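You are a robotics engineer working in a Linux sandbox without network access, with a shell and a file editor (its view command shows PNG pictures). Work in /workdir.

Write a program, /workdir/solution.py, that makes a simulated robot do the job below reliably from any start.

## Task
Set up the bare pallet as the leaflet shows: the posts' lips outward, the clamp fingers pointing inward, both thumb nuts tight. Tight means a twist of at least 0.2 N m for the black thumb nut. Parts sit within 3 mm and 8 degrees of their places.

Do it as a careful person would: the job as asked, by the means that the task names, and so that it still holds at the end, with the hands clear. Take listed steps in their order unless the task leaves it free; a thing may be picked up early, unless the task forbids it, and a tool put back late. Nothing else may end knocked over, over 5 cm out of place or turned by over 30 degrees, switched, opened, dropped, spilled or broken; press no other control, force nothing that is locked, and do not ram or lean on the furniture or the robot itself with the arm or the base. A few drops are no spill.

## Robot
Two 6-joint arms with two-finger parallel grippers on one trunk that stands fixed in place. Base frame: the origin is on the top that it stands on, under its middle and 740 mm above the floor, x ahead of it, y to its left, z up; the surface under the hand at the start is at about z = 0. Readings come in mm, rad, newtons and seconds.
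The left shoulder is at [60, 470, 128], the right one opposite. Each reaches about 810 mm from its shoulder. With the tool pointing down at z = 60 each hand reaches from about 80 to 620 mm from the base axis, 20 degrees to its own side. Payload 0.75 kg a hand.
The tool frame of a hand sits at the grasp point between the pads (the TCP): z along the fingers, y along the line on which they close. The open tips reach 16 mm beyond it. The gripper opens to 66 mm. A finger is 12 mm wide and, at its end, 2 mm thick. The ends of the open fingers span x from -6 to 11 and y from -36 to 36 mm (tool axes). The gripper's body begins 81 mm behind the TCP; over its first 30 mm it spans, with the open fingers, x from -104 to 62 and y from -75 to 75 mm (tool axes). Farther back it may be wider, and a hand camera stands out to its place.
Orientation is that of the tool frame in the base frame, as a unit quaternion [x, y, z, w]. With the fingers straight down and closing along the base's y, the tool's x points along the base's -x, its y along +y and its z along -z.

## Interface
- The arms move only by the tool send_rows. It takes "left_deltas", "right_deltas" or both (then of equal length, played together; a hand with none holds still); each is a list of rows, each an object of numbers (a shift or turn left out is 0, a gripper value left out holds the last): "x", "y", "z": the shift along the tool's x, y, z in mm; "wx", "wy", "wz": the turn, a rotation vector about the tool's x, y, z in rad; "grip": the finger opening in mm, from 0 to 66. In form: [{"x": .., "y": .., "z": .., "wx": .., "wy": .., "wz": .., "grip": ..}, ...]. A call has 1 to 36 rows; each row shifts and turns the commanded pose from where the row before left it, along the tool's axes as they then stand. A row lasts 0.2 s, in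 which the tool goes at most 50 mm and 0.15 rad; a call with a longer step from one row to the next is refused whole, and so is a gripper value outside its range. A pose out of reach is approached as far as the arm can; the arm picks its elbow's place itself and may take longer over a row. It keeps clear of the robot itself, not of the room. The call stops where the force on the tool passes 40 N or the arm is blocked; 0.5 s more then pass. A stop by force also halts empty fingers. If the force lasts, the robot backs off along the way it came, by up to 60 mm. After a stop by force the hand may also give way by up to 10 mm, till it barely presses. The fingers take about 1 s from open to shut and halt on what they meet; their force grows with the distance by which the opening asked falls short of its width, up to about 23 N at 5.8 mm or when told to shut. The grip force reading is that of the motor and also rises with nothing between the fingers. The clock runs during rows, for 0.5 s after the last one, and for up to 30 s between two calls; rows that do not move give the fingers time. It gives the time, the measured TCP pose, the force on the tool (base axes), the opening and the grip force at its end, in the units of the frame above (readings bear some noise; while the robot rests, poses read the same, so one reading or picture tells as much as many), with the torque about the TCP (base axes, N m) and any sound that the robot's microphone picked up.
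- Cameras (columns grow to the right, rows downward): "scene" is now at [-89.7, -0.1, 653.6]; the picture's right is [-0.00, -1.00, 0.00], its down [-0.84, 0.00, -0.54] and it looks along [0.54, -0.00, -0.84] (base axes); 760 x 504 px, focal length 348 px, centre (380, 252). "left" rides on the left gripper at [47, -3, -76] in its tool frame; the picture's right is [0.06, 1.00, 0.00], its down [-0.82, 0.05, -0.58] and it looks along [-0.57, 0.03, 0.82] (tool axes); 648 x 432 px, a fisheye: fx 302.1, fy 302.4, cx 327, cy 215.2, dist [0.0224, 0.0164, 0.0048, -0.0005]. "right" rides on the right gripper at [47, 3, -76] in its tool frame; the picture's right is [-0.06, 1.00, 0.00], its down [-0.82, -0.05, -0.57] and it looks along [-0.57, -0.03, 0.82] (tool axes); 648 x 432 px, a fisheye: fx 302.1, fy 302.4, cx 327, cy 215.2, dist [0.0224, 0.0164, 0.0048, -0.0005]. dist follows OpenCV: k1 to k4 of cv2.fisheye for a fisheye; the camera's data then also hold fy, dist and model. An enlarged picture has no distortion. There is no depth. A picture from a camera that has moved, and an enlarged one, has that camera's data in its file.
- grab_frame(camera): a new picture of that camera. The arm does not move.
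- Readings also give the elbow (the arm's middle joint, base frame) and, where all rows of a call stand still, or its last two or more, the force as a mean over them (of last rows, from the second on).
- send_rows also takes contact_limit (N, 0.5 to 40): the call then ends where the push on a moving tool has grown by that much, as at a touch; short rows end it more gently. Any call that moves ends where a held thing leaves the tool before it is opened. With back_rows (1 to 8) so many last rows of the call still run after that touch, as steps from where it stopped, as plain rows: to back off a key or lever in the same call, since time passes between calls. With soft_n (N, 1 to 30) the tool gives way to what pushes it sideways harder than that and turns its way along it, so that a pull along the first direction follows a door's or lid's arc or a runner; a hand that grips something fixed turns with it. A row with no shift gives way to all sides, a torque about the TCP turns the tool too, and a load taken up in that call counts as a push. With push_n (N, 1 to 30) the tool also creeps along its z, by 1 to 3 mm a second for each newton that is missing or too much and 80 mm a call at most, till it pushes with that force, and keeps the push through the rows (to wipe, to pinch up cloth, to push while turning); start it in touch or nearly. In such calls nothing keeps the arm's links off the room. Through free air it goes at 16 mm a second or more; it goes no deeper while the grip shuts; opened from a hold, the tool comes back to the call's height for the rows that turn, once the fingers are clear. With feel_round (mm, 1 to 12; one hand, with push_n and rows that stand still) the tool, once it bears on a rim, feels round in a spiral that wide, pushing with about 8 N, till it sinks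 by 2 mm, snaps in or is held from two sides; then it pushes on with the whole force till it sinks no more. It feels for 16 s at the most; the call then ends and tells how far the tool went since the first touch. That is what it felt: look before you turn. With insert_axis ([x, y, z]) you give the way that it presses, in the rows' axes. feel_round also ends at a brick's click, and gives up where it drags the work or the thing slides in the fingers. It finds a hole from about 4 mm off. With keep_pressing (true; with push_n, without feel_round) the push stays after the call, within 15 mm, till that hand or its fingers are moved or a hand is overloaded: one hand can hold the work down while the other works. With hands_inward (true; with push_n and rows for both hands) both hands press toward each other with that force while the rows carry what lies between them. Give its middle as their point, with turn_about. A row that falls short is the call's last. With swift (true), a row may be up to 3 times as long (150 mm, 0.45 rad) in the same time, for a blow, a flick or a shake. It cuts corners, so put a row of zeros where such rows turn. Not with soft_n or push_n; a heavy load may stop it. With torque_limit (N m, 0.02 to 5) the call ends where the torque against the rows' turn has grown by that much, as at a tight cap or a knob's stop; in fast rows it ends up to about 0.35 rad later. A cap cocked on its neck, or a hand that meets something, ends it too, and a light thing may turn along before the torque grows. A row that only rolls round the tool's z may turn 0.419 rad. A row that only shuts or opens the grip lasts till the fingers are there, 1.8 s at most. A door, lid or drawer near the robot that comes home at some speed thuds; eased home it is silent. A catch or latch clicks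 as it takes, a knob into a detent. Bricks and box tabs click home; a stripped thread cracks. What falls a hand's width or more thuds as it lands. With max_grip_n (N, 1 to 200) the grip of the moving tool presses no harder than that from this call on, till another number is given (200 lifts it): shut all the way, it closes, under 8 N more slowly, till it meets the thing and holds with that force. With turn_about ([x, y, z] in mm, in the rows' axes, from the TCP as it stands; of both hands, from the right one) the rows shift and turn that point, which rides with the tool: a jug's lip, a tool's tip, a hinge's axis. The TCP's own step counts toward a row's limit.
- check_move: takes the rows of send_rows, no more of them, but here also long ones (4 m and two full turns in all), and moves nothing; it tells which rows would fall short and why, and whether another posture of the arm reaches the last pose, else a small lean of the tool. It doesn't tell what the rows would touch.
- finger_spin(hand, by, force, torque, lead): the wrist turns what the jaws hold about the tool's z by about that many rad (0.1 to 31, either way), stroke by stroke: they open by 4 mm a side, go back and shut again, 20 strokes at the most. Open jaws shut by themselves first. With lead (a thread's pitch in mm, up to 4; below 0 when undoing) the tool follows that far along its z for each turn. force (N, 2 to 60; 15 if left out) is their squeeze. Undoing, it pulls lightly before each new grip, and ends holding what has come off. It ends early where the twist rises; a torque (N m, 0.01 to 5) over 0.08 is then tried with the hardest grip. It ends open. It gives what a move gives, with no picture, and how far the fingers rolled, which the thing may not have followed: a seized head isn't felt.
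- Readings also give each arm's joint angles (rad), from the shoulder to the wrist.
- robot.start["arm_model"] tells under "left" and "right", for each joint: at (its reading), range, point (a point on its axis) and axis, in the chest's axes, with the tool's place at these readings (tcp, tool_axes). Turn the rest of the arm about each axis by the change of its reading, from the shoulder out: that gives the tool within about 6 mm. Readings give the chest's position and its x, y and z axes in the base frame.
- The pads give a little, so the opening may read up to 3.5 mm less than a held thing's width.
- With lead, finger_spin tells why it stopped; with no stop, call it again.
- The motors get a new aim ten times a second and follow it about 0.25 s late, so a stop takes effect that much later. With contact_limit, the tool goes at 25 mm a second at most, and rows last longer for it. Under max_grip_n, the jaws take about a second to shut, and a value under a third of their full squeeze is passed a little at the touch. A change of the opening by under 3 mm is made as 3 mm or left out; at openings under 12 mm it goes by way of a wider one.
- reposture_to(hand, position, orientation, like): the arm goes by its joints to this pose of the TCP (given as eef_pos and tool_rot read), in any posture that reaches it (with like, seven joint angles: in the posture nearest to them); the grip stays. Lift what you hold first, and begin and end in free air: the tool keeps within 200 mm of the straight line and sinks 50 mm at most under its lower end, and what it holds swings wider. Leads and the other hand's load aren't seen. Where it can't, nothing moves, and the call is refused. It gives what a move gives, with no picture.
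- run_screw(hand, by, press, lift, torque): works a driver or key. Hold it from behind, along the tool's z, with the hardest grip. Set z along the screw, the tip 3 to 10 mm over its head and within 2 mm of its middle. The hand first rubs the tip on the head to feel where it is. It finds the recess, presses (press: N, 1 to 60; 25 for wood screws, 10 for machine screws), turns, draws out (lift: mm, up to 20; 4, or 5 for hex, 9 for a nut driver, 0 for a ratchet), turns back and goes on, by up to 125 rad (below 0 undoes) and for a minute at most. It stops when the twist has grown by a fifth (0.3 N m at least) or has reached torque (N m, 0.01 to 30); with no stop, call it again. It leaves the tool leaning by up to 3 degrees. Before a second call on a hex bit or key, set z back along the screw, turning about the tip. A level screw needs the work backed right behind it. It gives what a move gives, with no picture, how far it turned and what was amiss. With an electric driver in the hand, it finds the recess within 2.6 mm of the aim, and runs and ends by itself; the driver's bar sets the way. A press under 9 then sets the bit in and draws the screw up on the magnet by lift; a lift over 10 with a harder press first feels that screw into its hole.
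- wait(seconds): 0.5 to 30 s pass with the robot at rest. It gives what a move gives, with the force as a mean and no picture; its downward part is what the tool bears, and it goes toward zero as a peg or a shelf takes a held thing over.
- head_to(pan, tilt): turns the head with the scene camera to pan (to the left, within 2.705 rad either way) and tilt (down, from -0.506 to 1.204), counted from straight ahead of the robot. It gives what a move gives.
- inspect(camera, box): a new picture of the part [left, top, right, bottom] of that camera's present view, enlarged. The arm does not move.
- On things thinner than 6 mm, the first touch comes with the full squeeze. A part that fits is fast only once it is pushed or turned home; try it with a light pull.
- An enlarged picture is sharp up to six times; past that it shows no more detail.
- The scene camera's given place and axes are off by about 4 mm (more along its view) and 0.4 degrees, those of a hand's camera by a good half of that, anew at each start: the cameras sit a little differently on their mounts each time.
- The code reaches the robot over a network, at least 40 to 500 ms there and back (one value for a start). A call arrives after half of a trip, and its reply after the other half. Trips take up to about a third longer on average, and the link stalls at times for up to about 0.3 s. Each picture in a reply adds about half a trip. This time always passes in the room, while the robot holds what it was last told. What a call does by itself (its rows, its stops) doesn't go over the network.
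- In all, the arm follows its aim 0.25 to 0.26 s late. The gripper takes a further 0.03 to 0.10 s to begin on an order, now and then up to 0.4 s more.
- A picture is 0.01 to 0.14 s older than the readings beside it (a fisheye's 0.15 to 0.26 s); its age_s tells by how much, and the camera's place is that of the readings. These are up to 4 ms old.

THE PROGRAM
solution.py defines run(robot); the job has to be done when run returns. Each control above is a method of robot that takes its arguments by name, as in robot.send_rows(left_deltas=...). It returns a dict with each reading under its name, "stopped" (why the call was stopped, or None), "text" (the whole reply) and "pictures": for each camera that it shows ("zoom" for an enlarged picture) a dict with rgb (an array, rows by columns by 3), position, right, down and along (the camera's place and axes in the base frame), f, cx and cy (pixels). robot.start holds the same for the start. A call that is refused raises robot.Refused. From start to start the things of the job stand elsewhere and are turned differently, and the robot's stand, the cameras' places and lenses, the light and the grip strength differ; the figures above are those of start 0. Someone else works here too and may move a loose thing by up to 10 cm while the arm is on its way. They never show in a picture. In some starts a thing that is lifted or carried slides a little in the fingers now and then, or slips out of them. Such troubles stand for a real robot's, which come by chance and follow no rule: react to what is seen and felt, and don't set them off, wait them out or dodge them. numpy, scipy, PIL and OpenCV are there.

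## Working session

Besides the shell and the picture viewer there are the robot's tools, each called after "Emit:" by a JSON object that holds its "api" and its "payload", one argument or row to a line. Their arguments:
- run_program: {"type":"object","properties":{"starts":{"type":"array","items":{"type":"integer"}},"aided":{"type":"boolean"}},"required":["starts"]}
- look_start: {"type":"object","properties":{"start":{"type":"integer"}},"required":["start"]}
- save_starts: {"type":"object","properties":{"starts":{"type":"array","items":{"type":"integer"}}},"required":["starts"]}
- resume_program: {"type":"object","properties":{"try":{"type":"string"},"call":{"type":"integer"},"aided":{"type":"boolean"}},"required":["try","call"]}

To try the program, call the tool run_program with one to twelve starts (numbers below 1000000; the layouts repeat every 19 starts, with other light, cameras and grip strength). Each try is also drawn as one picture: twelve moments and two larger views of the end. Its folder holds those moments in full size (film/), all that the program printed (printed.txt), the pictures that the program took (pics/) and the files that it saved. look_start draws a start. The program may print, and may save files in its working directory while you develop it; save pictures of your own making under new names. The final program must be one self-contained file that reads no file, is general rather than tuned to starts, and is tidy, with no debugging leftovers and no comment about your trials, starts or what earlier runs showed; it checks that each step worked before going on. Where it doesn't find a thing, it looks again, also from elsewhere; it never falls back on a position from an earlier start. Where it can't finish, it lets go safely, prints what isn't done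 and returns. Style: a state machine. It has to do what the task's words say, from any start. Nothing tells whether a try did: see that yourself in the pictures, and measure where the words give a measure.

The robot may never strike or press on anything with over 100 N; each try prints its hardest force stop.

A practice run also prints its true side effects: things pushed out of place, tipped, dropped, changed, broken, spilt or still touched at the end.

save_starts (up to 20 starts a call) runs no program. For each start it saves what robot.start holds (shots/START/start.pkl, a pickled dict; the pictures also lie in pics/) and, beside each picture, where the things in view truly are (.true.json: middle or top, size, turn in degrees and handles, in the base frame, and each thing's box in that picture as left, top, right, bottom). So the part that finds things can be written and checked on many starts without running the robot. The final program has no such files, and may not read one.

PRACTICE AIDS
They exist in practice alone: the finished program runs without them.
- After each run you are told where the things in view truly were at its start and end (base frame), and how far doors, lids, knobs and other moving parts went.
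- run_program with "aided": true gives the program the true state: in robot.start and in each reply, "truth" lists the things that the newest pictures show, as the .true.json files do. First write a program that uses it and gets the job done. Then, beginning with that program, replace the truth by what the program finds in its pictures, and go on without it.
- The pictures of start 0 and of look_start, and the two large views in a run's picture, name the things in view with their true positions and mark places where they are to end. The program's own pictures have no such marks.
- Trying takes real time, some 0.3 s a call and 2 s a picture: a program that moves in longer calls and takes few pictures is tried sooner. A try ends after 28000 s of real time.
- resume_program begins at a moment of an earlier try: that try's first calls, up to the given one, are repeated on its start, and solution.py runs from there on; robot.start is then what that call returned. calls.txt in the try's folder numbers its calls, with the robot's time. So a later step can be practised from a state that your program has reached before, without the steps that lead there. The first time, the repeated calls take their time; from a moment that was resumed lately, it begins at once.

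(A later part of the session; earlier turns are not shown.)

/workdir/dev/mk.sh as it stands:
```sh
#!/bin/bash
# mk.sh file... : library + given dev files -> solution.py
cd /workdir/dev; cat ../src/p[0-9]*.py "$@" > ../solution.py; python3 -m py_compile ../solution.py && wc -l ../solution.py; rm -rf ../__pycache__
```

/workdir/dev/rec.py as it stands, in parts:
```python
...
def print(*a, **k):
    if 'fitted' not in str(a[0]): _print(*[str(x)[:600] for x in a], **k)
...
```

Emit:
{"api": "run_program", "payload": {
  "starts": [124,125,126,127,128,129]
}}

```text
start 124: the program ran to its end; ended at 1733 s after 764 calls; force stops 0; side effects: none; picture: runs/037_start124/film.png
truly, at the start (base frame, mm): tall corner post middle [689.0, 291.0, 37.0], turned 113.0 degrees; tall corner post middle [426.0, 443.0, 37.0], turned 65.0 degrees; short corner post middle [155.0, 360.0, 28.0], turned 42.0 degrees; short corner post middle [525.0, 10.0, 28.0], turned -40.0 degrees; rest pad middle [212.0, -25.0, 21.0], turned -77.0 degrees; locating pin middle [332.0, 328.0, 38.0], turned -79.0 degrees; rest pad middle [250.0, 112.0, 21.0], turned 45.0 degrees; locating pin middle [343.0, 267.0, 38.0], turned -79.0 degrees; spacer sleeve middle [407.0, -217.0, 18.0], turned 157.0 degrees; clamp finger middle [535.0, -286.0, 6.0], turned 115.0 degrees; spacer sleeve middle [422.0, -308.0, 18.0], turned 52.0 degrees; clamp finger middle [134.0, -335.0, 6.0], turned 14.0 degrees; black thumb nut middle [529.0, -195.0, 8.0], turned 151.0 degrees; black thumb nut middle [206.0, -81.0, 8.0], turned 138.0 degrees; pin block middle [307.0, 292.0, 11.0], turned -79.0 degrees; bare pallet middle [390.0, 10.0, 47.0], turned -90.0 degrees
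truly, at the end (base frame, mm): tall corner post middle [443.0, 170.0, 53.0], turned -90.0 degrees; tall corner post middle [339.0, 170.0, 53.0], turned -90.0 degrees; short corner post middle [443.0, -65.0, 44.0], turned 90.0 degrees; short corner post middle [339.0, -65.0, 44.0], turned 90.0 degrees; rest pad middle [390.0, 105.0, 37.0], turned -48.0 degrees; locating pin middle [332.0, 110.0, 48.0], turned -111.0 degrees; rest pad middle [390.0, -15.0, 37.0], turned 30.0 degrees; locating pin middle [448.0, -10.0, 48.0], turned -96.0 degrees; spacer sleeve middle [330.0, 46.0, 50.0], turned 163.0 degrees; clamp finger middle [338.0, 46.0, 74.0], turned 90.0 degrees; spacer sleeve middle [450.0, 46.0, 50.0], turned -148.0 degrees; clamp finger middle [443.0, 44.0, 74.0], turned -90.0 degrees; black thumb nut middle [450.0, 45.0, 87.0], turned 155.0 degrees; black thumb nut middle [330.0, 45.0, 87.0], turned 137.0 degrees; pin block middle [307.0, 292.0, 11.0], turned -79.0 degrees; post block middle [455.0, 305.0, 11.0], turned -90.0 degrees
rest pad fitted
rest pad fitted
locating pin fitted
locating pin fitted
tall post fitted
tall post fitted
carry: the right arm cannot go on there
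short post fitted
short post fitted
spacer sleeve fitted
approach: the spacer sleeve is not between the fingers
spacer sleeve fitted
clamp finger fitted
clamp finger fitted
thumb nut fitted
thumb nut tightened to 0.45 N m
thumb nut fitted
thumb nut tightened to 0.43 N m
The pallet is set up.

start 125: the program ran to its end; ended at 1505 s after 682 calls; force stops 0; side effects: none; picture: runs/037_start125/film.png
truly, at the start (base frame, mm): tall corner post middle [421.0, 113.0, 37.0], turned 29.0 degrees; tall corner post middle [492.0, 213.0, 37.0], turned -130.0 degrees; short corner post middle [2.0, 184.0, 28.0], turned -155.0 degrees; short corner post middle [327.0, 308.0, 28.0], turned -8.0 degrees; rest pad middle [119.0, 122.0, 21.0], turned 55.0 degrees; locating pin middle [251.0, 277.0, 38.0], turned -96.0 degrees; rest pad middle [153.0, -93.0, 21.0], turned 148.0 degrees; locating pin middle [244.0, 215.0, 38.0], turned -96.0 degrees; spacer sleeve middle [192.0, -401.0, 18.0], turned -83.0 degrees; clamp finger middle [71.0, -177.0, 6.0], turned -106.0 degrees; spacer sleeve middle [230.0, -469.0, 18.0], turned -145.0 degrees; clamp finger middle [528.0, -388.0, 6.0], turned 104.0 degrees; black thumb nut middle [444.0, -190.0, 8.0], turned 80.0 degrees; black thumb nut middle [470.0, -462.0, 8.0], turned 97.0 degrees; post block middle [355.0, 205.0, 11.0], turned -90.0 degrees; bare pallet middle [290.0, -90.0, 47.0], turned -90.0 degrees
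truly, at the end (base frame, mm): tall corner post middle [238.0, 70.0, 53.0], turned -90.0 degrees; tall corner post middle [342.0, 70.0, 53.0], turned -90.0 degrees; short corner post middle [238.0, -165.0, 44.0], turned 91.0 degrees; short corner post middle [342.0, -165.0, 44.0], turned 90.0 degrees; rest pad middle [290.0, 5.0, 37.0], turned 71.0 degrees; locating pin middle [232.0, 10.0, 48.0], turned -114.0 degrees; rest pad middle [290.0, -115.0, 37.0], turned 135.0 degrees; locating pin middle [348.0, -110.0, 48.0], turned -13.0 degrees; spacer sleeve middle [351.0, -55.0, 50.0], turned 40.0 degrees; clamp finger middle [238.0, -54.0, 74.0], turned 90.0 degrees; spacer sleeve middle [230.0, -54.0, 50.0], turned -116.0 degrees; clamp finger middle [343.0, -54.0, 74.0], turned -91.0 degrees; black thumb nut middle [230.0, -55.0, 87.0], turned 21.0 degrees; black thumb nut middle [350.0, -55.0, 87.0], turned 162.0 degrees; pin block middle [216.0, 249.0, 11.0], turned -96.0 degrees; post block middle [355.0, 205.0, 11.0], turned -90.0 degrees
rest pad fitted
rest pad fitted
locating pin fitted
locating pin fitted
tall post fitted
tall post fitted
short post fitted
short post fitted
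spacer sleeve fitted
spacer sleeve fitted
clamp finger fitted
clamp finger fitted
thumb nut fitted
thumb nut tightened to 0.33 N m
thumb nut fitted
thumb nut tightened to 0.37 N m
The pallet is set up.

start 126: the program ran to its end; ended at 1371 s after 695 calls; force stops 1, the hardest at 40 N; side effects: none; picture: runs/037_start126/film.png
truly, at the start (base frame, mm): tall corner post middle [282.0, 227.0, 37.0], turned 169.0 degrees; tall corner post middle [587.0, 349.0, 37.0], turned 109.0 degrees; short corner post middle [520.0, 94.0, 28.0], turned 83.0 degrees; short corner post middle [214.0, 58.0, 28.0], turned -71.0 degrees; rest pad middle [193.0, 190.0, 21.0], turned -110.0 degrees; locating pin middle [331.0, 376.0, 38.0], turned -102.0 degrees; rest pad middle [614.0, 283.0, 21.0], turned 110.0 degrees; locating pin middle [319.0, 315.0, 38.0], turned -102.0 degrees; spacer sleeve middle [170.0, -257.0, 18.0], turned 53.0 degrees; clamp finger middle [132.0, -2.0, 6.0], turned -131.0 degrees; spacer sleeve middle [405.0, -415.0, 18.0], turned 6.0 degrees; clamp finger middle [190.0, -156.0, 6.0], turned 151.0 degrees; black thumb nut middle [270.0, -257.0, 8.0], turned 130.0 degrees; black thumb nut middle [68.0, -224.0, 8.0], turned -142.0 degrees; post block middle [455.0, 305.0, 11.0], turned -90.0 degrees; pin block middle [295.0, 352.0, 11.0], turned -102.0 degrees
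truly, at the end (base frame, mm): tall corner post middle [338.0, 171.0, 53.0], turned -90.0 degrees; tall corner post middle [442.0, 171.0, 53.0], turned -90.0 degrees; short corner post middle [442.0, -64.0, 44.0], turned 90.0 degrees; short corner post middle [338.0, -64.0, 44.0], turned 90.0 degrees; rest pad middle [390.0, 105.0, 37.0], turned -95.0 degrees; locating pin middle [332.0, 111.0, 48.0], turned -138.0 degrees; rest pad middle [390.0, -15.0, 37.0], turned 154.0 degrees; locating pin middle [448.0, -10.0, 48.0], turned 61.0 degrees; spacer sleeve middle [451.0, 45.0, 50.0], turned -139.0 degrees; clamp finger middle [337.0, 46.0, 74.0], turned 90.0 degrees; spacer sleeve middle [330.0, 46.0, 50.0], turned -13.0 degrees; clamp finger middle [443.0, 45.0, 74.0], turned -90.0 degrees; black thumb nut middle [330.0, 45.0, 87.0], turned 96.0 degrees; black thumb nut middle [450.0, 45.0, 87.0], turned 58.0 degrees; pin block middle [295.0, 352.0, 11.0], turned -102.0 degrees; post block middle [455.0, 305.0, 11.0], turned -90.0 degrees
rest pad fitted
rest pad fitted
locating pin fitted
locating pin fitted
tall post fitted
tall post fitted
short post fitted
short post fitted
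spacer sleeve fitted
spacer sleeve fitted
clamp finger fitted
clamp finger fitted
thumb nut fitted
thumb nut tightened to 0.41 N m
thumb nut fitted
thumb nut tightened to 0.41 N m
The pallet is set up.

start 127: the program ran to its end; ended at 1430 s after 740 calls; force stops 0; side effects: none; picture: runs/037_start127/film.png
truly, at the start (base frame, mm): tall corner post middle [476.0, 405.0, 37.0], turned 39.0 degrees; tall corner post middle [561.0, 358.0, 37.0], turned 163.0 degrees; short corner post middle [52.0, 177.0, 28.0], turned -1.0 degrees; short corner post middle [608.0, 256.0, 28.0], turned 40.0 degrees; rest pad middle [264.0, 136.0, 21.0], turned 178.0 degrees; locating pin middle [331.0, 336.0, 38.0], turned -90.0 degrees; rest pad middle [203.0, 368.0, 21.0], turned -133.0 degrees; locating pin middle [331.0, 274.0, 38.0], turned -90.0 degrees; spacer sleeve middle [163.0, 141.0, 18.0], turned -18.0 degrees; clamp finger middle [419.0, -432.0, 6.0], turned 80.0 degrees; spacer sleeve middle [231.0, -198.0, 18.0], turned 82.0 degrees; clamp finger middle [423.0, -264.0, 6.0], turned -34.0 degrees; black thumb nut middle [522.0, -152.0, 8.0], turned -172.0 degrees; black thumb nut middle [154.0, -332.0, 8.0], turned -153.0 degrees; bare pallet middle [390.0, 10.0, 47.0], turned -90.0 degrees; pin block middle [300.0, 305.0, 11.0], turned -90.0 degrees
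truly, at the end (base frame, mm): tall corner post middle [338.0, 170.0, 53.0], turned -90.0 degrees; tall corner post middle [442.0, 170.0, 53.0], turned -90.0 degrees; short corner post middle [338.0, -65.0, 44.0], turned 90.0 degrees; short corner post middle [442.0, -64.0, 44.0], turned 90.0 degrees; rest pad middle [390.0, 105.0, 37.0], turned 165.0 degrees; locating pin middle [332.0, 110.0, 48.0], turned -105.0 degrees; rest pad middle [390.0, -15.0, 37.0], turned 76.0 degrees; locating pin middle [448.0, -10.0, 48.0], turned 57.0 degrees; clamp finger middle [337.0, 46.0, 74.0], turned 91.0 degrees; spacer sleeve middle [450.0, 45.0, 50.0], turned 133.0 degrees; clamp finger middle [443.0, 45.0, 74.0], turned -90.0 degrees; black thumb nut middle [330.0, 45.0, 87.0], turned 100.0 degrees; black thumb nut middle [450.0, 45.0, 87.0], turned -38.0 degrees; pin block middle [300.0, 305.0, 11.0], turned -90.0 degrees; post block middle [455.0, 305.0, 11.0], turned -90.0 degrees
rest pad fitted
rest pad fitted
locating pin fitted
carry: stopped in row 1 (left hand): the held thing left the tool; the commanded pose is now the measured one
locating pin fitted
tall post fitted
tall post fitted
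short post fitted
short post fitted
spacer sleeve fitted
spacer sleeve fitted
clamp finger fitted
clamp finger fitted
thumb nut fitted
thumb nut tightened to 0.44 N m
thumb nut fitted
thumb nut tightened to 0.41 N m
The pallet is set up.

start 128: the program ran to its end; ended at 1545 s after 736 calls; force stops 0; side effects: none; picture: runs/037_start128/film.png
truly, at the start (base frame, mm): tall corner post middle [57.0, 164.0, 37.0], turned 29.0 degrees; tall corner post middle [518.0, 74.0, 37.0], turned 153.0 degrees; short corner post middle [103.0, 336.0, 28.0], turned -68.0 degrees; short corner post middle [224.0, 193.0, 28.0], turned -141.0 degrees; rest pad middle [361.0, 448.0, 21.0], turned 156.0 degrees; locating pin middle [309.0, 330.0, 38.0], turned -93.0 degrees; rest pad middle [246.0, 90.0, 21.0], turned 123.0 degrees; locating pin middle [305.0, 268.0, 38.0], turned -93.0 degrees; spacer sleeve middle [534.0, -50.0, 18.0], turned 86.0 degrees; clamp finger middle [255.0, -231.0, 6.0], turned -10.0 degrees; spacer sleeve middle [184.0, -342.0, 18.0], turned -57.0 degrees; clamp finger middle [246.0, -40.0, 6.0], turned 173.0 degrees; black thumb nut middle [313.0, -285.0, 8.0], turned -15.0 degrees; black thumb nut middle [534.0, -236.0, 8.0], turned -166.0 degrees; bare pallet middle [390.0, 10.0, 47.0], turned -90.0 degrees; pin block middle [276.0, 301.0, 11.0], turned -93.0 degrees
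truly, at the end (base frame, mm): tall corner post middle [338.0, 170.0, 53.0], turned -90.0 degrees; tall corner post middle [443.0, 170.0, 53.0], turned -90.0 degrees; short corner post middle [442.0, -65.0, 44.0], turned 90.0 degrees; short corner post middle [338.0, -65.0, 44.0], turned 90.0 degrees; rest pad middle [390.0, -15.0, 37.0], turned 62.0 degrees; locating pin middle [332.0, 110.0, 48.0], turned -123.0 degrees; rest pad middle [390.0, 105.0, 37.0], turned 138.0 degrees; locating pin middle [448.0, -10.0, 48.0], turned -113.0 degrees; spacer sleeve middle [450.0, 45.0, 50.0], turned 113.0 degrees; clamp finger middle [443.0, 44.0, 74.0], turned -90.0 degrees; spacer sleeve middle [330.0, 46.0, 50.0], turned 155.0 degrees; clamp finger middle [338.0, 45.0, 74.0], turned 90.0 degrees; black thumb nut middle [450.0, 45.0, 87.0], turned -125.0 degrees; black thumb nut middle [330.0, 45.0, 87.0], turned -150.0 degrees; pin block middle [276.0, 301.0, 11.0], turned -93.0 degrees; post block middle [455.0, 305.0, 11.0], turned -90.0 degrees
rest pad fitted
rest pad fitted
locating pin fitted
locating pin fitted
tall post fitted
tall post fitted
short post fitted
short post fitted
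spacer sleeve fitted
spacer sleeve fitted
clamp finger fitted
clamp finger fitted
thumb nut fitted
thumb nut tightened to 0.35 N m
thumb nut fitted
thumb nut tightened to 0.42 N m
The pallet is set up.

start 129: the program ran to its end; ended at 1231 s after 634 calls; force stops 0; side effects: none; picture: runs/037_start129/film.png
truly, at the start (base frame, mm): tall corner post middle [185.0, 177.0, 37.0], turned -15.0 degrees; tall corner post middle [390.0, 127.0, 37.0], turned 2.0 degrees; short corner post middle [529.0, -84.0, 28.0], turned -48.0 degrees; short corner post middle [261.0, -44.0, 28.0], turned -61.0 degrees; rest pad middle [249.0, 79.0, 21.0], turned 163.0 degrees; locating pin middle [331.0, 236.0, 38.0], turned -90.0 degrees; rest pad middle [208.0, -23.0, 21.0], turned -125.0 degrees; locating pin middle [331.0, 174.0, 38.0], turned -90.0 degrees; spacer sleeve middle [269.0, -130.0, 18.0], turned 43.0 degrees; clamp finger middle [360.0, -425.0, 6.0], turned 22.0 degrees; spacer sleeve middle [624.0, -387.0, 18.0], turned 163.0 degrees; clamp finger middle [495.0, -378.0, 6.0], turned 19.0 degrees; black thumb nut middle [304.0, -412.0, 8.0], turned -173.0 degrees; black thumb nut middle [364.0, -521.0, 8.0], turned 24.0 degrees; post block middle [455.0, 205.0, 11.0], turned -90.0 degrees; pin block middle [300.0, 205.0, 11.0], turned -90.0 degrees
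truly, at the end (base frame, mm): tall corner post middle [442.0, 70.0, 53.0], turned -90.0 degrees; tall corner post middle [338.0, 70.0, 53.0], turned -90.0 degrees; short corner post middle [442.0, -165.0, 44.0], turned 90.0 degrees; short corner post middle [338.0, -165.0, 44.0], turned 90.0 degrees; rest pad middle [390.0, 5.0, 37.0], turned 177.0 degrees; locating pin middle [332.0, 10.0, 48.0], turned -180.0 degrees; rest pad middle [390.0, -115.0, 37.0], turned 175.0 degrees; locating pin middle [448.0, -110.0, 48.0], turned -29.0 degrees; spacer sleeve middle [330.0, -55.0, 50.0], turned 75.0 degrees; clamp finger middle [337.0, -54.0, 74.0], turned 90.0 degrees; spacer sleeve middle [451.0, -55.0, 50.0], turned 163.0 degrees; clamp finger middle [443.0, -54.0, 74.0], turned -90.0 degrees; black thumb nut middle [450.0, -55.0, 87.0], turned -64.0 degrees; black thumb nut middle [330.0, -55.0, 87.0], turned 34.0 degrees; pin block middle [300.0, 205.0, 11.0], turned -90.0 degrees; post block middle [455.0, 205.0, 11.0], turned -90.0 degrees
rest pad fitted
rest pad fitted
locating pin fitted
locating pin fitted
tall post fitted
tall post fitted
short post fitted
short post fitted
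spacer sleeve fitted
spacer sleeve fitted
clamp finger fitted
clamp finger fitted
thumb nut fitted
thumb nut tightened to 0.50 N m
thumb nut fitted
thumb nut tightened to 0.41 N m
The pallet is set up.
```

```bash
cd /workdir/runs/037_start126; ls; awk '{print $4}' calls.txt | sort | uniq -c; grep -v "send_rows$\|inspect$\|grab_frame$\|reposture_to$\|wait$\|head_to$" calls.txt | head; ls pics | wc -l; ls pics | tail -5; cat pics/$(ls pics | grep json | tail -1) | cut -c1-600
```

```text
calls.txt
film
film.png
pics
printed.txt
solution.py
     88 grab_frame
      1 head_to
    252 inspect
     18 reposture_to
    335 send_rows
      1 wait
686
748_zoom.png
749_zoom.json
749_zoom.png
750_zoom.json
750_zoom.png
{"position": [-95.0, 0.1, 648.2], "right": [0.0016, -1.0, 0.0], "down": [-0.8824, -0.0014, -0.4704], "along": [0.4704, 0.0007, -0.8824], "f": 942.7, "cx": -250.7, "cy": 0.0, "age_s": 0.028}
```

View /workdir/runs/037_start126/film.png

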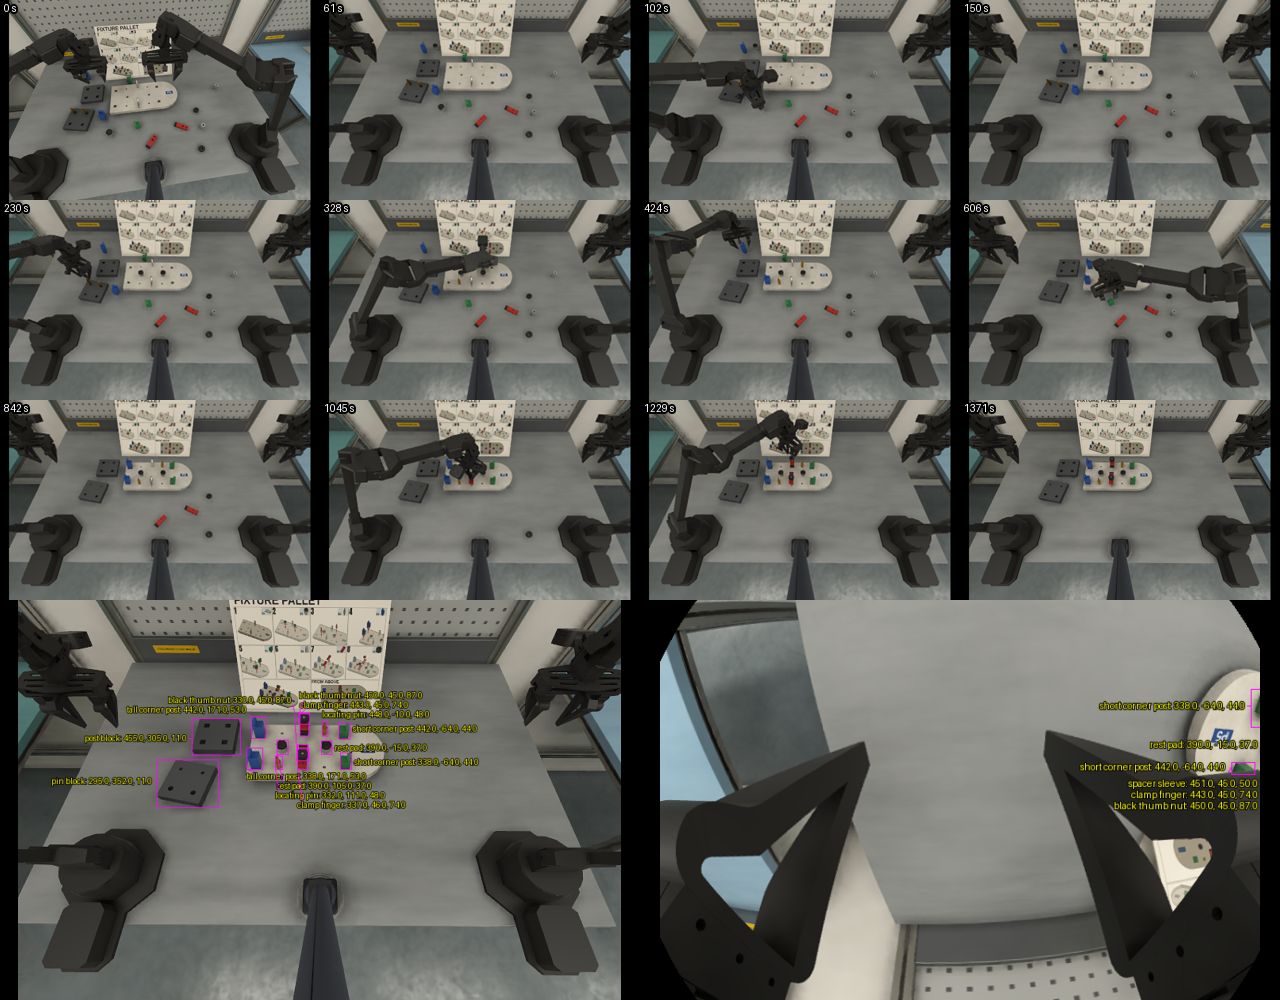

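```bash
cd /workdir/dev; ./mk.sh rec.py; md5sum ../solution.py final_035.py
```

```text
2293 ../solution.py
2c8a26be95f2b90215288d5e6e47d32f  ../solution.py
547bbe61d7c2c5d02050126b8009da82  final_035.py
```

Emit:
{"api": "run_program", "payload": {
  "starts": [126]
}}

```text
start 126: the program ran to its end; ended at 1408 s after 724 calls; force stops 0; side effects: none; picture: runs/038_start126/film.png
truly, at the start (base frame, mm): tall corner post middle [282.0, 227.0, 37.0], turned 169.0 degrees; tall corner post middle [587.0, 349.0, 37.0], turned 109.0 degrees; short corner post middle [520.0, 94.0, 28.0], turned 83.0 degrees; short corner post middle [214.0, 58.0, 28.0], turned -71.0 degrees; rest pad middle [193.0, 190.0, 21.0], turned -110.0 degrees; locating pin middle [331.0, 376.0, 38.0], turned -102.0 degrees; rest pad middle [614.0, 283.0, 21.0], turned 110.0 degrees; locating pin middle [319.0, 315.0, 38.0], turned -102.0 degrees; spacer sleeve middle [170.0, -257.0, 18.0], turned 53.0 degrees; clamp finger middle [132.0, -2.0, 6.0], turned -131.0 degrees; spacer sleeve middle [405.0, -415.0, 18.0], turned 6.0 degrees; clamp finger middle [190.0, -156.0, 6.0], turned 151.0 degrees; black thumb nut middle [270.0, -257.0, 8.0], turned 130.0 degrees; black thumb nut middle [68.0, -224.0, 8.0], turned -142.0 degrees; post block middle [455.0, 305.0, 11.0], turned -90.0 degrees; pin block middle [295.0, 352.0, 11.0], turned -102.0 degrees
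truly, at the end (base frame, mm): tall corner post middle [338.0, 170.0, 53.0], turned -90.0 degrees; tall corner post middle [442.0, 171.0, 53.0], turned -90.0 degrees; short corner post middle [443.0, -64.0, 44.0], turned 90.0 degrees; short corner post middle [339.0, -64.0, 44.0], turned 90.0 degrees; rest pad middle [390.0, 105.0, 37.0], turned -95.0 degrees; locating pin middle [332.0, 110.0, 48.0], turned -143.0 degrees; rest pad middle [390.0, -15.0, 37.0], turned 155.0 degrees; locating pin middle [448.0, -10.0, 48.0], turned 66.0 degrees; spacer sleeve middle [451.0, 46.0, 50.0], turned 154.0 degrees; clamp finger middle [337.0, 46.0, 74.0], turned 90.0 degrees; spacer sleeve middle [331.0, 46.0, 50.0], turned -11.0 degrees; clamp finger middle [443.0, 44.0, 74.0], turned -87.0 degrees; black thumb nut middle [330.0, 45.0, 87.0], turned 96.0 degrees; black thumb nut middle [450.0, 45.0, 87.0], turned 39.0 degrees; pin block middle [295.0, 352.0, 11.0], turned -102.0 degrees; post block middle [455.0, 305.0, 11.0], turned -90.0 degrees
grip: stopped in row 8 (left hand): the held thing left the tool; the commanded pose is now the measured one
carry: stopped in row 5 (left hand): the held thing left the tool; the commanded pose is now the measured one
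thumb nut tightened to 0.39 N m
thumb nut tightened to 0.41 N m
The pallet is set up.
real 1327 cpu 96 mem 466
```

```bash
cd /workdir; cp dev/final_035.py solution.py; md5sum solution.py runs/037_start126/solution.py
python3 - <<'E'
C=[l.split() for l in open('/workdir/runs/037_start126/calls.txt') if l.split()[0].isdigit()]
ab={'send_rows':'s','inspect':'i','grab_frame':'g','reposture_to':'R','wait':'w','head_to':'h'}
t=[float(c[1]) for c in C]
for k,c in enumerate(C):
    if c[3]=='reposture_to':
        print(c[0],c[1],' '.join(ab[C[j][3]]+('%.1f'%(t[j]-t[j-1]) if C[j][3] in('send_rows','reposture_to') else '') for j in range(k-11,k+4)))
E
```

```text
547bbe61d7c2c5d02050126b8009da82  solution.py
547bbe61d7c2c5d02050126b8009da82  runs/037_start126/solution.py
67 138.8 g s5.2 g s2.9 i g s3.0 i g s3.3 i R1.0 s1.2 s4.3 g
100 206.2 s8.0 s6.3 i g s5.0 g s3.0 i g s3.4 i R1.0 s1.3 s4.2 g
133 264.3 g s5.0 g s2.9 i g s3.0 i g s3.4 i R1.8 s1.3 s4.2 g
167 329.6 g s5.1 g s3.0 i g s3.0 i g s3.4 i R1.8 s1.5 s4.3 g
203 393.6 s3.0 i g s3.0 i g s3.0 i g s3.4 i R1.0 s1.2 s4.3 g
235 452.0 s8.0 s1.6 i g s5.0 g s2.9 i g s3.3 i R1.0 s1.3 s4.2 g
269 521.4 g s5.0 g s3.0 i g s3.0 i g s3.4 i R1.7 s1.3 s4.3 g
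298 582.6 s4.5 i s1.7 s2.6 i s8.7 s0.9 i s3.0 s3.1 i R1.0 s1.3 s2.3 s5.5
326 634.4 i s4.6 i g s5.1 g s3.0 i g s3.4 i R1.0 s1.3 s4.3 g
361 701.7 s3.0 i g s6.6 i g s7.7 i g s4.9 i R1.0 s1.1 s4.2 g
386 754.8 s5.8 i s1.6 s2.7 i s8.1 s3.4 i s3.0 s3.0 i R0.9 s1.2 s2.3 s7.3
419 830.5 s3.0 i g s3.0 i g s6.6 i g s19.4 i R1.0 s1.2 s4.3 g
449 887.3 i s7.5 i g s4.6 g s3.0 i g s4.2 i R0.9 s1.1 s4.2 g
482 952.2 g s4.3 g s3.0 i g s3.0 i g s4.2 i R1.6 s1.3 s4.2 g
517 1010.7 s3.1 i g s2.9 i g s3.3 i g s1.9 i R1.5 s1.3 s4.2 g
579 1147.4 s1.2 s1.4 s1.2 s1.3 s1.2 s1.3 s1.2 s1.3 s1.2 s1.3 s1.3 R0.9 s2.0 s2.0 s5.0
613 1209.4 s3.0 i g s2.9 i g s3.0 i g s3.4 i R0.9 s1.1 s4.3 g
680 1357.8 s1.3 s1.3 s1.3 s1.2 s1.3 s1.3 s1.2 s1.3 s1.3 s1.2 s1.3 R0.9 s2.3 s1.8 s5.3
```

```bash
cd /workdir; sed -n 511,518p runs/037_start126/calls.txt; cat > solution.py <<'E'
def run(robot):
    print(robot.start.get('stopped'))
    print(robot.start.get('text'))
E
```

```text
511 1002.8 s grab_frame
512 1006.1 s send_rows
513 1006.3 s inspect
514 1007.2 s grab_frame
515 1009.1 s send_rows
516 1009.2 s inspect
517 1010.7 s reposture_to
518 1012.0 s send_rows
```

Emit:
{"api": "resume_program", "payload": {
  "try": "037_start126",
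  "call": 515
}}

```text
start 126: the program ran to its end; ended at 1009 s after 0 calls; force stops 1, the hardest at 40 N; side effects: pallet nut0 is still touched; picture: runs/039_start126/film.png
truly, at the start (base frame, mm): tall corner post middle [282.0, 227.0, 37.0], turned 169.0 degrees; tall corner post middle [587.0, 349.0, 37.0], turned 109.0 degrees; short corner post middle [520.0, 94.0, 28.0], turned 83.0 degrees; short corner post middle [214.0, 58.0, 28.0], turned -71.0 degrees; rest pad middle [193.0, 190.0, 21.0], turned -110.0 degrees; locating pin middle [331.0, 376.0, 38.0], turned -102.0 degrees; rest pad middle [614.0, 283.0, 21.0], turned 110.0 degrees; locating pin middle [319.0, 315.0, 38.0], turned -102.0 degrees; spacer sleeve middle [170.0, -257.0, 18.0], turned 53.0 degrees; clamp finger middle [132.0, -2.0, 6.0], turned -131.0 degrees; spacer sleeve middle [405.0, -415.0, 18.0], turned 6.0 degrees; clamp finger middle [190.0, -156.0, 6.0], turned 151.0 degrees; black thumb nut middle [270.0, -257.0, 8.0], turned 130.0 degrees; black thumb nut middle [68.0, -224.0, 8.0], turned -142.0 degrees; post block middle [455.0, 305.0, 11.0], turned -90.0 degrees; pin block middle [295.0, 352.0, 11.0], turned -102.0 degrees
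truly, at the end (base frame, mm): tall corner post middle [338.0, 171.0, 53.0], turned -90.0 degrees; tall corner post middle [442.0, 171.0, 53.0], turned -90.0 degrees; short corner post middle [442.0, -64.0, 44.0], turned 90.0 degrees; short corner post middle [338.0, -64.0, 44.0], turned 90.0 degrees; rest pad middle [390.0, 105.0, 37.0], turned -95.0 degrees; locating pin middle [332.0, 110.0, 48.0], turned -138.0 degrees; rest pad middle [390.0, -15.0, 37.0], turned 154.0 degrees; locating pin middle [448.0, -10.0, 48.0], turned 61.0 degrees; spacer sleeve middle [451.0, 45.0, 50.0], turned -139.0 degrees; clamp finger middle [337.0, 46.0, 74.0], turned 90.0 degrees; spacer sleeve middle [330.0, 46.0, 50.0], turned -13.0 degrees; clamp finger middle [443.0, 45.0, 74.0], turned -90.0 degrees; black thumb nut middle [330.0, 45.0, 95.0], turned 105.0 degrees; black thumb nut middle [68.0, -224.0, 8.0], turned -142.0 degrees; bare pallet middle [390.0, 10.0, 47.0], turned -90.0 degrees; pin block middle [295.0, 352.0, 11.0], turned -102.0 degrees
stopped in row 6 (right hand): the force on the tool passed its limit at 40 N (the readings are from after the stop); the commanded pose is now the measured one
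time_s: 1009.1
left_eef_pos: [322.4, 469.7, 217.1]
left_tool_rot: [-0.027, 0.998, -0.022, -0.043]
left_contact_force: [0.1, 0.0, -0.1]
left_mean force: [0.25, 0.27, -0.07]
left_wrist_torque: [0.01, 0.02, 0.01]
left_opening: 66.0
left_finger_force: 0.0
left_joint angles: [-0.031, -0.262, 0.0, 1.89, 0.044, 1.6, 0.021]
left_elbow: [40.1, 469.0, 433.1]
right_eef_pos: [327.5, 56.8, 109.9]
right_tool_rot: [-0.531, 0.834, 0.063, 0.137]
right_contact_force: [0.5, 1.0, -1.4]
right_mean force: [-1.37, -1.8, 6.67]
right_wrist_torque: [0.01, -0.07, -0.03]
right_opening: 26.0
right_finger_force: 23.0
right_joint angles: [1.112, 0.668, 0.0, 0.986, -0.035, 1.185, -0.016]
right_elbow: [162.8, -261.2, 326.0]
right joints allow a turn about the tool's z of: [2.967, -2.967]
the right tool went since the first touch: [-0.2, 0.0, -2.6]
chest position: [-0.1, 0.1, 128.0]
chest axes: [[1.0, 0.0, 0.0], [0.0, 1.0, 0.0], [0.0, 0.0, 1.0]]
head pan, tilt: [0.002, 1.08]
stops so far: 1, the hardest at 40 N
stopped in row 6 (right hand): the force on the tool passed its limit at 40 N (the readings are from after the stop); the commanded pose is now the measured one
```

```bash
cd /workdir; cp dev/final_035.py solution.py; md5sum solution.py
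```

```text
547bbe61d7c2c5d02050126b8009da82  solution.py
```

```bash
cd /workdir; md5sum solution.py runs/03[567]_start*/solution.py | awk '{print $1}' | sort | uniq -c; python3 -c "import ast;ast.parse(open('solution.py').read());print('parses')"; grep -c "DBG\|pickle\|open(" solution.py; grep -h "tightened to" runs/03[567]_start*/printed.txt | awk '{print $5}' | sort -n | sed -n '1p;$p'; grep -H ": " runs/03[567]_start*/printed.txt | cut -c10-110
```

```text
     20 547bbe61d7c2c5d02050126b8009da82
parses
0
0.31
0.53
start113/printed.txt:approach: the clamp finger is not between the fingers
start114/printed.txt:carry: stopped in row 5 (right hand): the held thing left the tool; the commande
start114/printed.txt:grip: stopped in row 6 (left hand): the held thing left the tool; the commanded 
start115/printed.txt:approach: the thumb nut is not where it was seen
start120/printed.txt:approach: the right arm cannot go on there
start120/printed.txt:approach: the left arm cannot go on there
start120/printed.txt:tighten: the thumb nut is not tight yet
start121/printed.txt:grip: stopped in row 10 (left hand): the held thing left the tool; the commanded
start121/printed.txt:approach: the rest pad is not between the fingers
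start121/printed.txt:carry: stopped in row 5 (left hand): the held thing left the tool; the commanded
start124/printed.txt:carry: the right arm cannot go on there
start124/printed.txt:approach: the spacer sleeve is not between the fingers
start127/printed.txt:carry: stopped in row 1 (left hand): the held thing left the tool; the commanded
```

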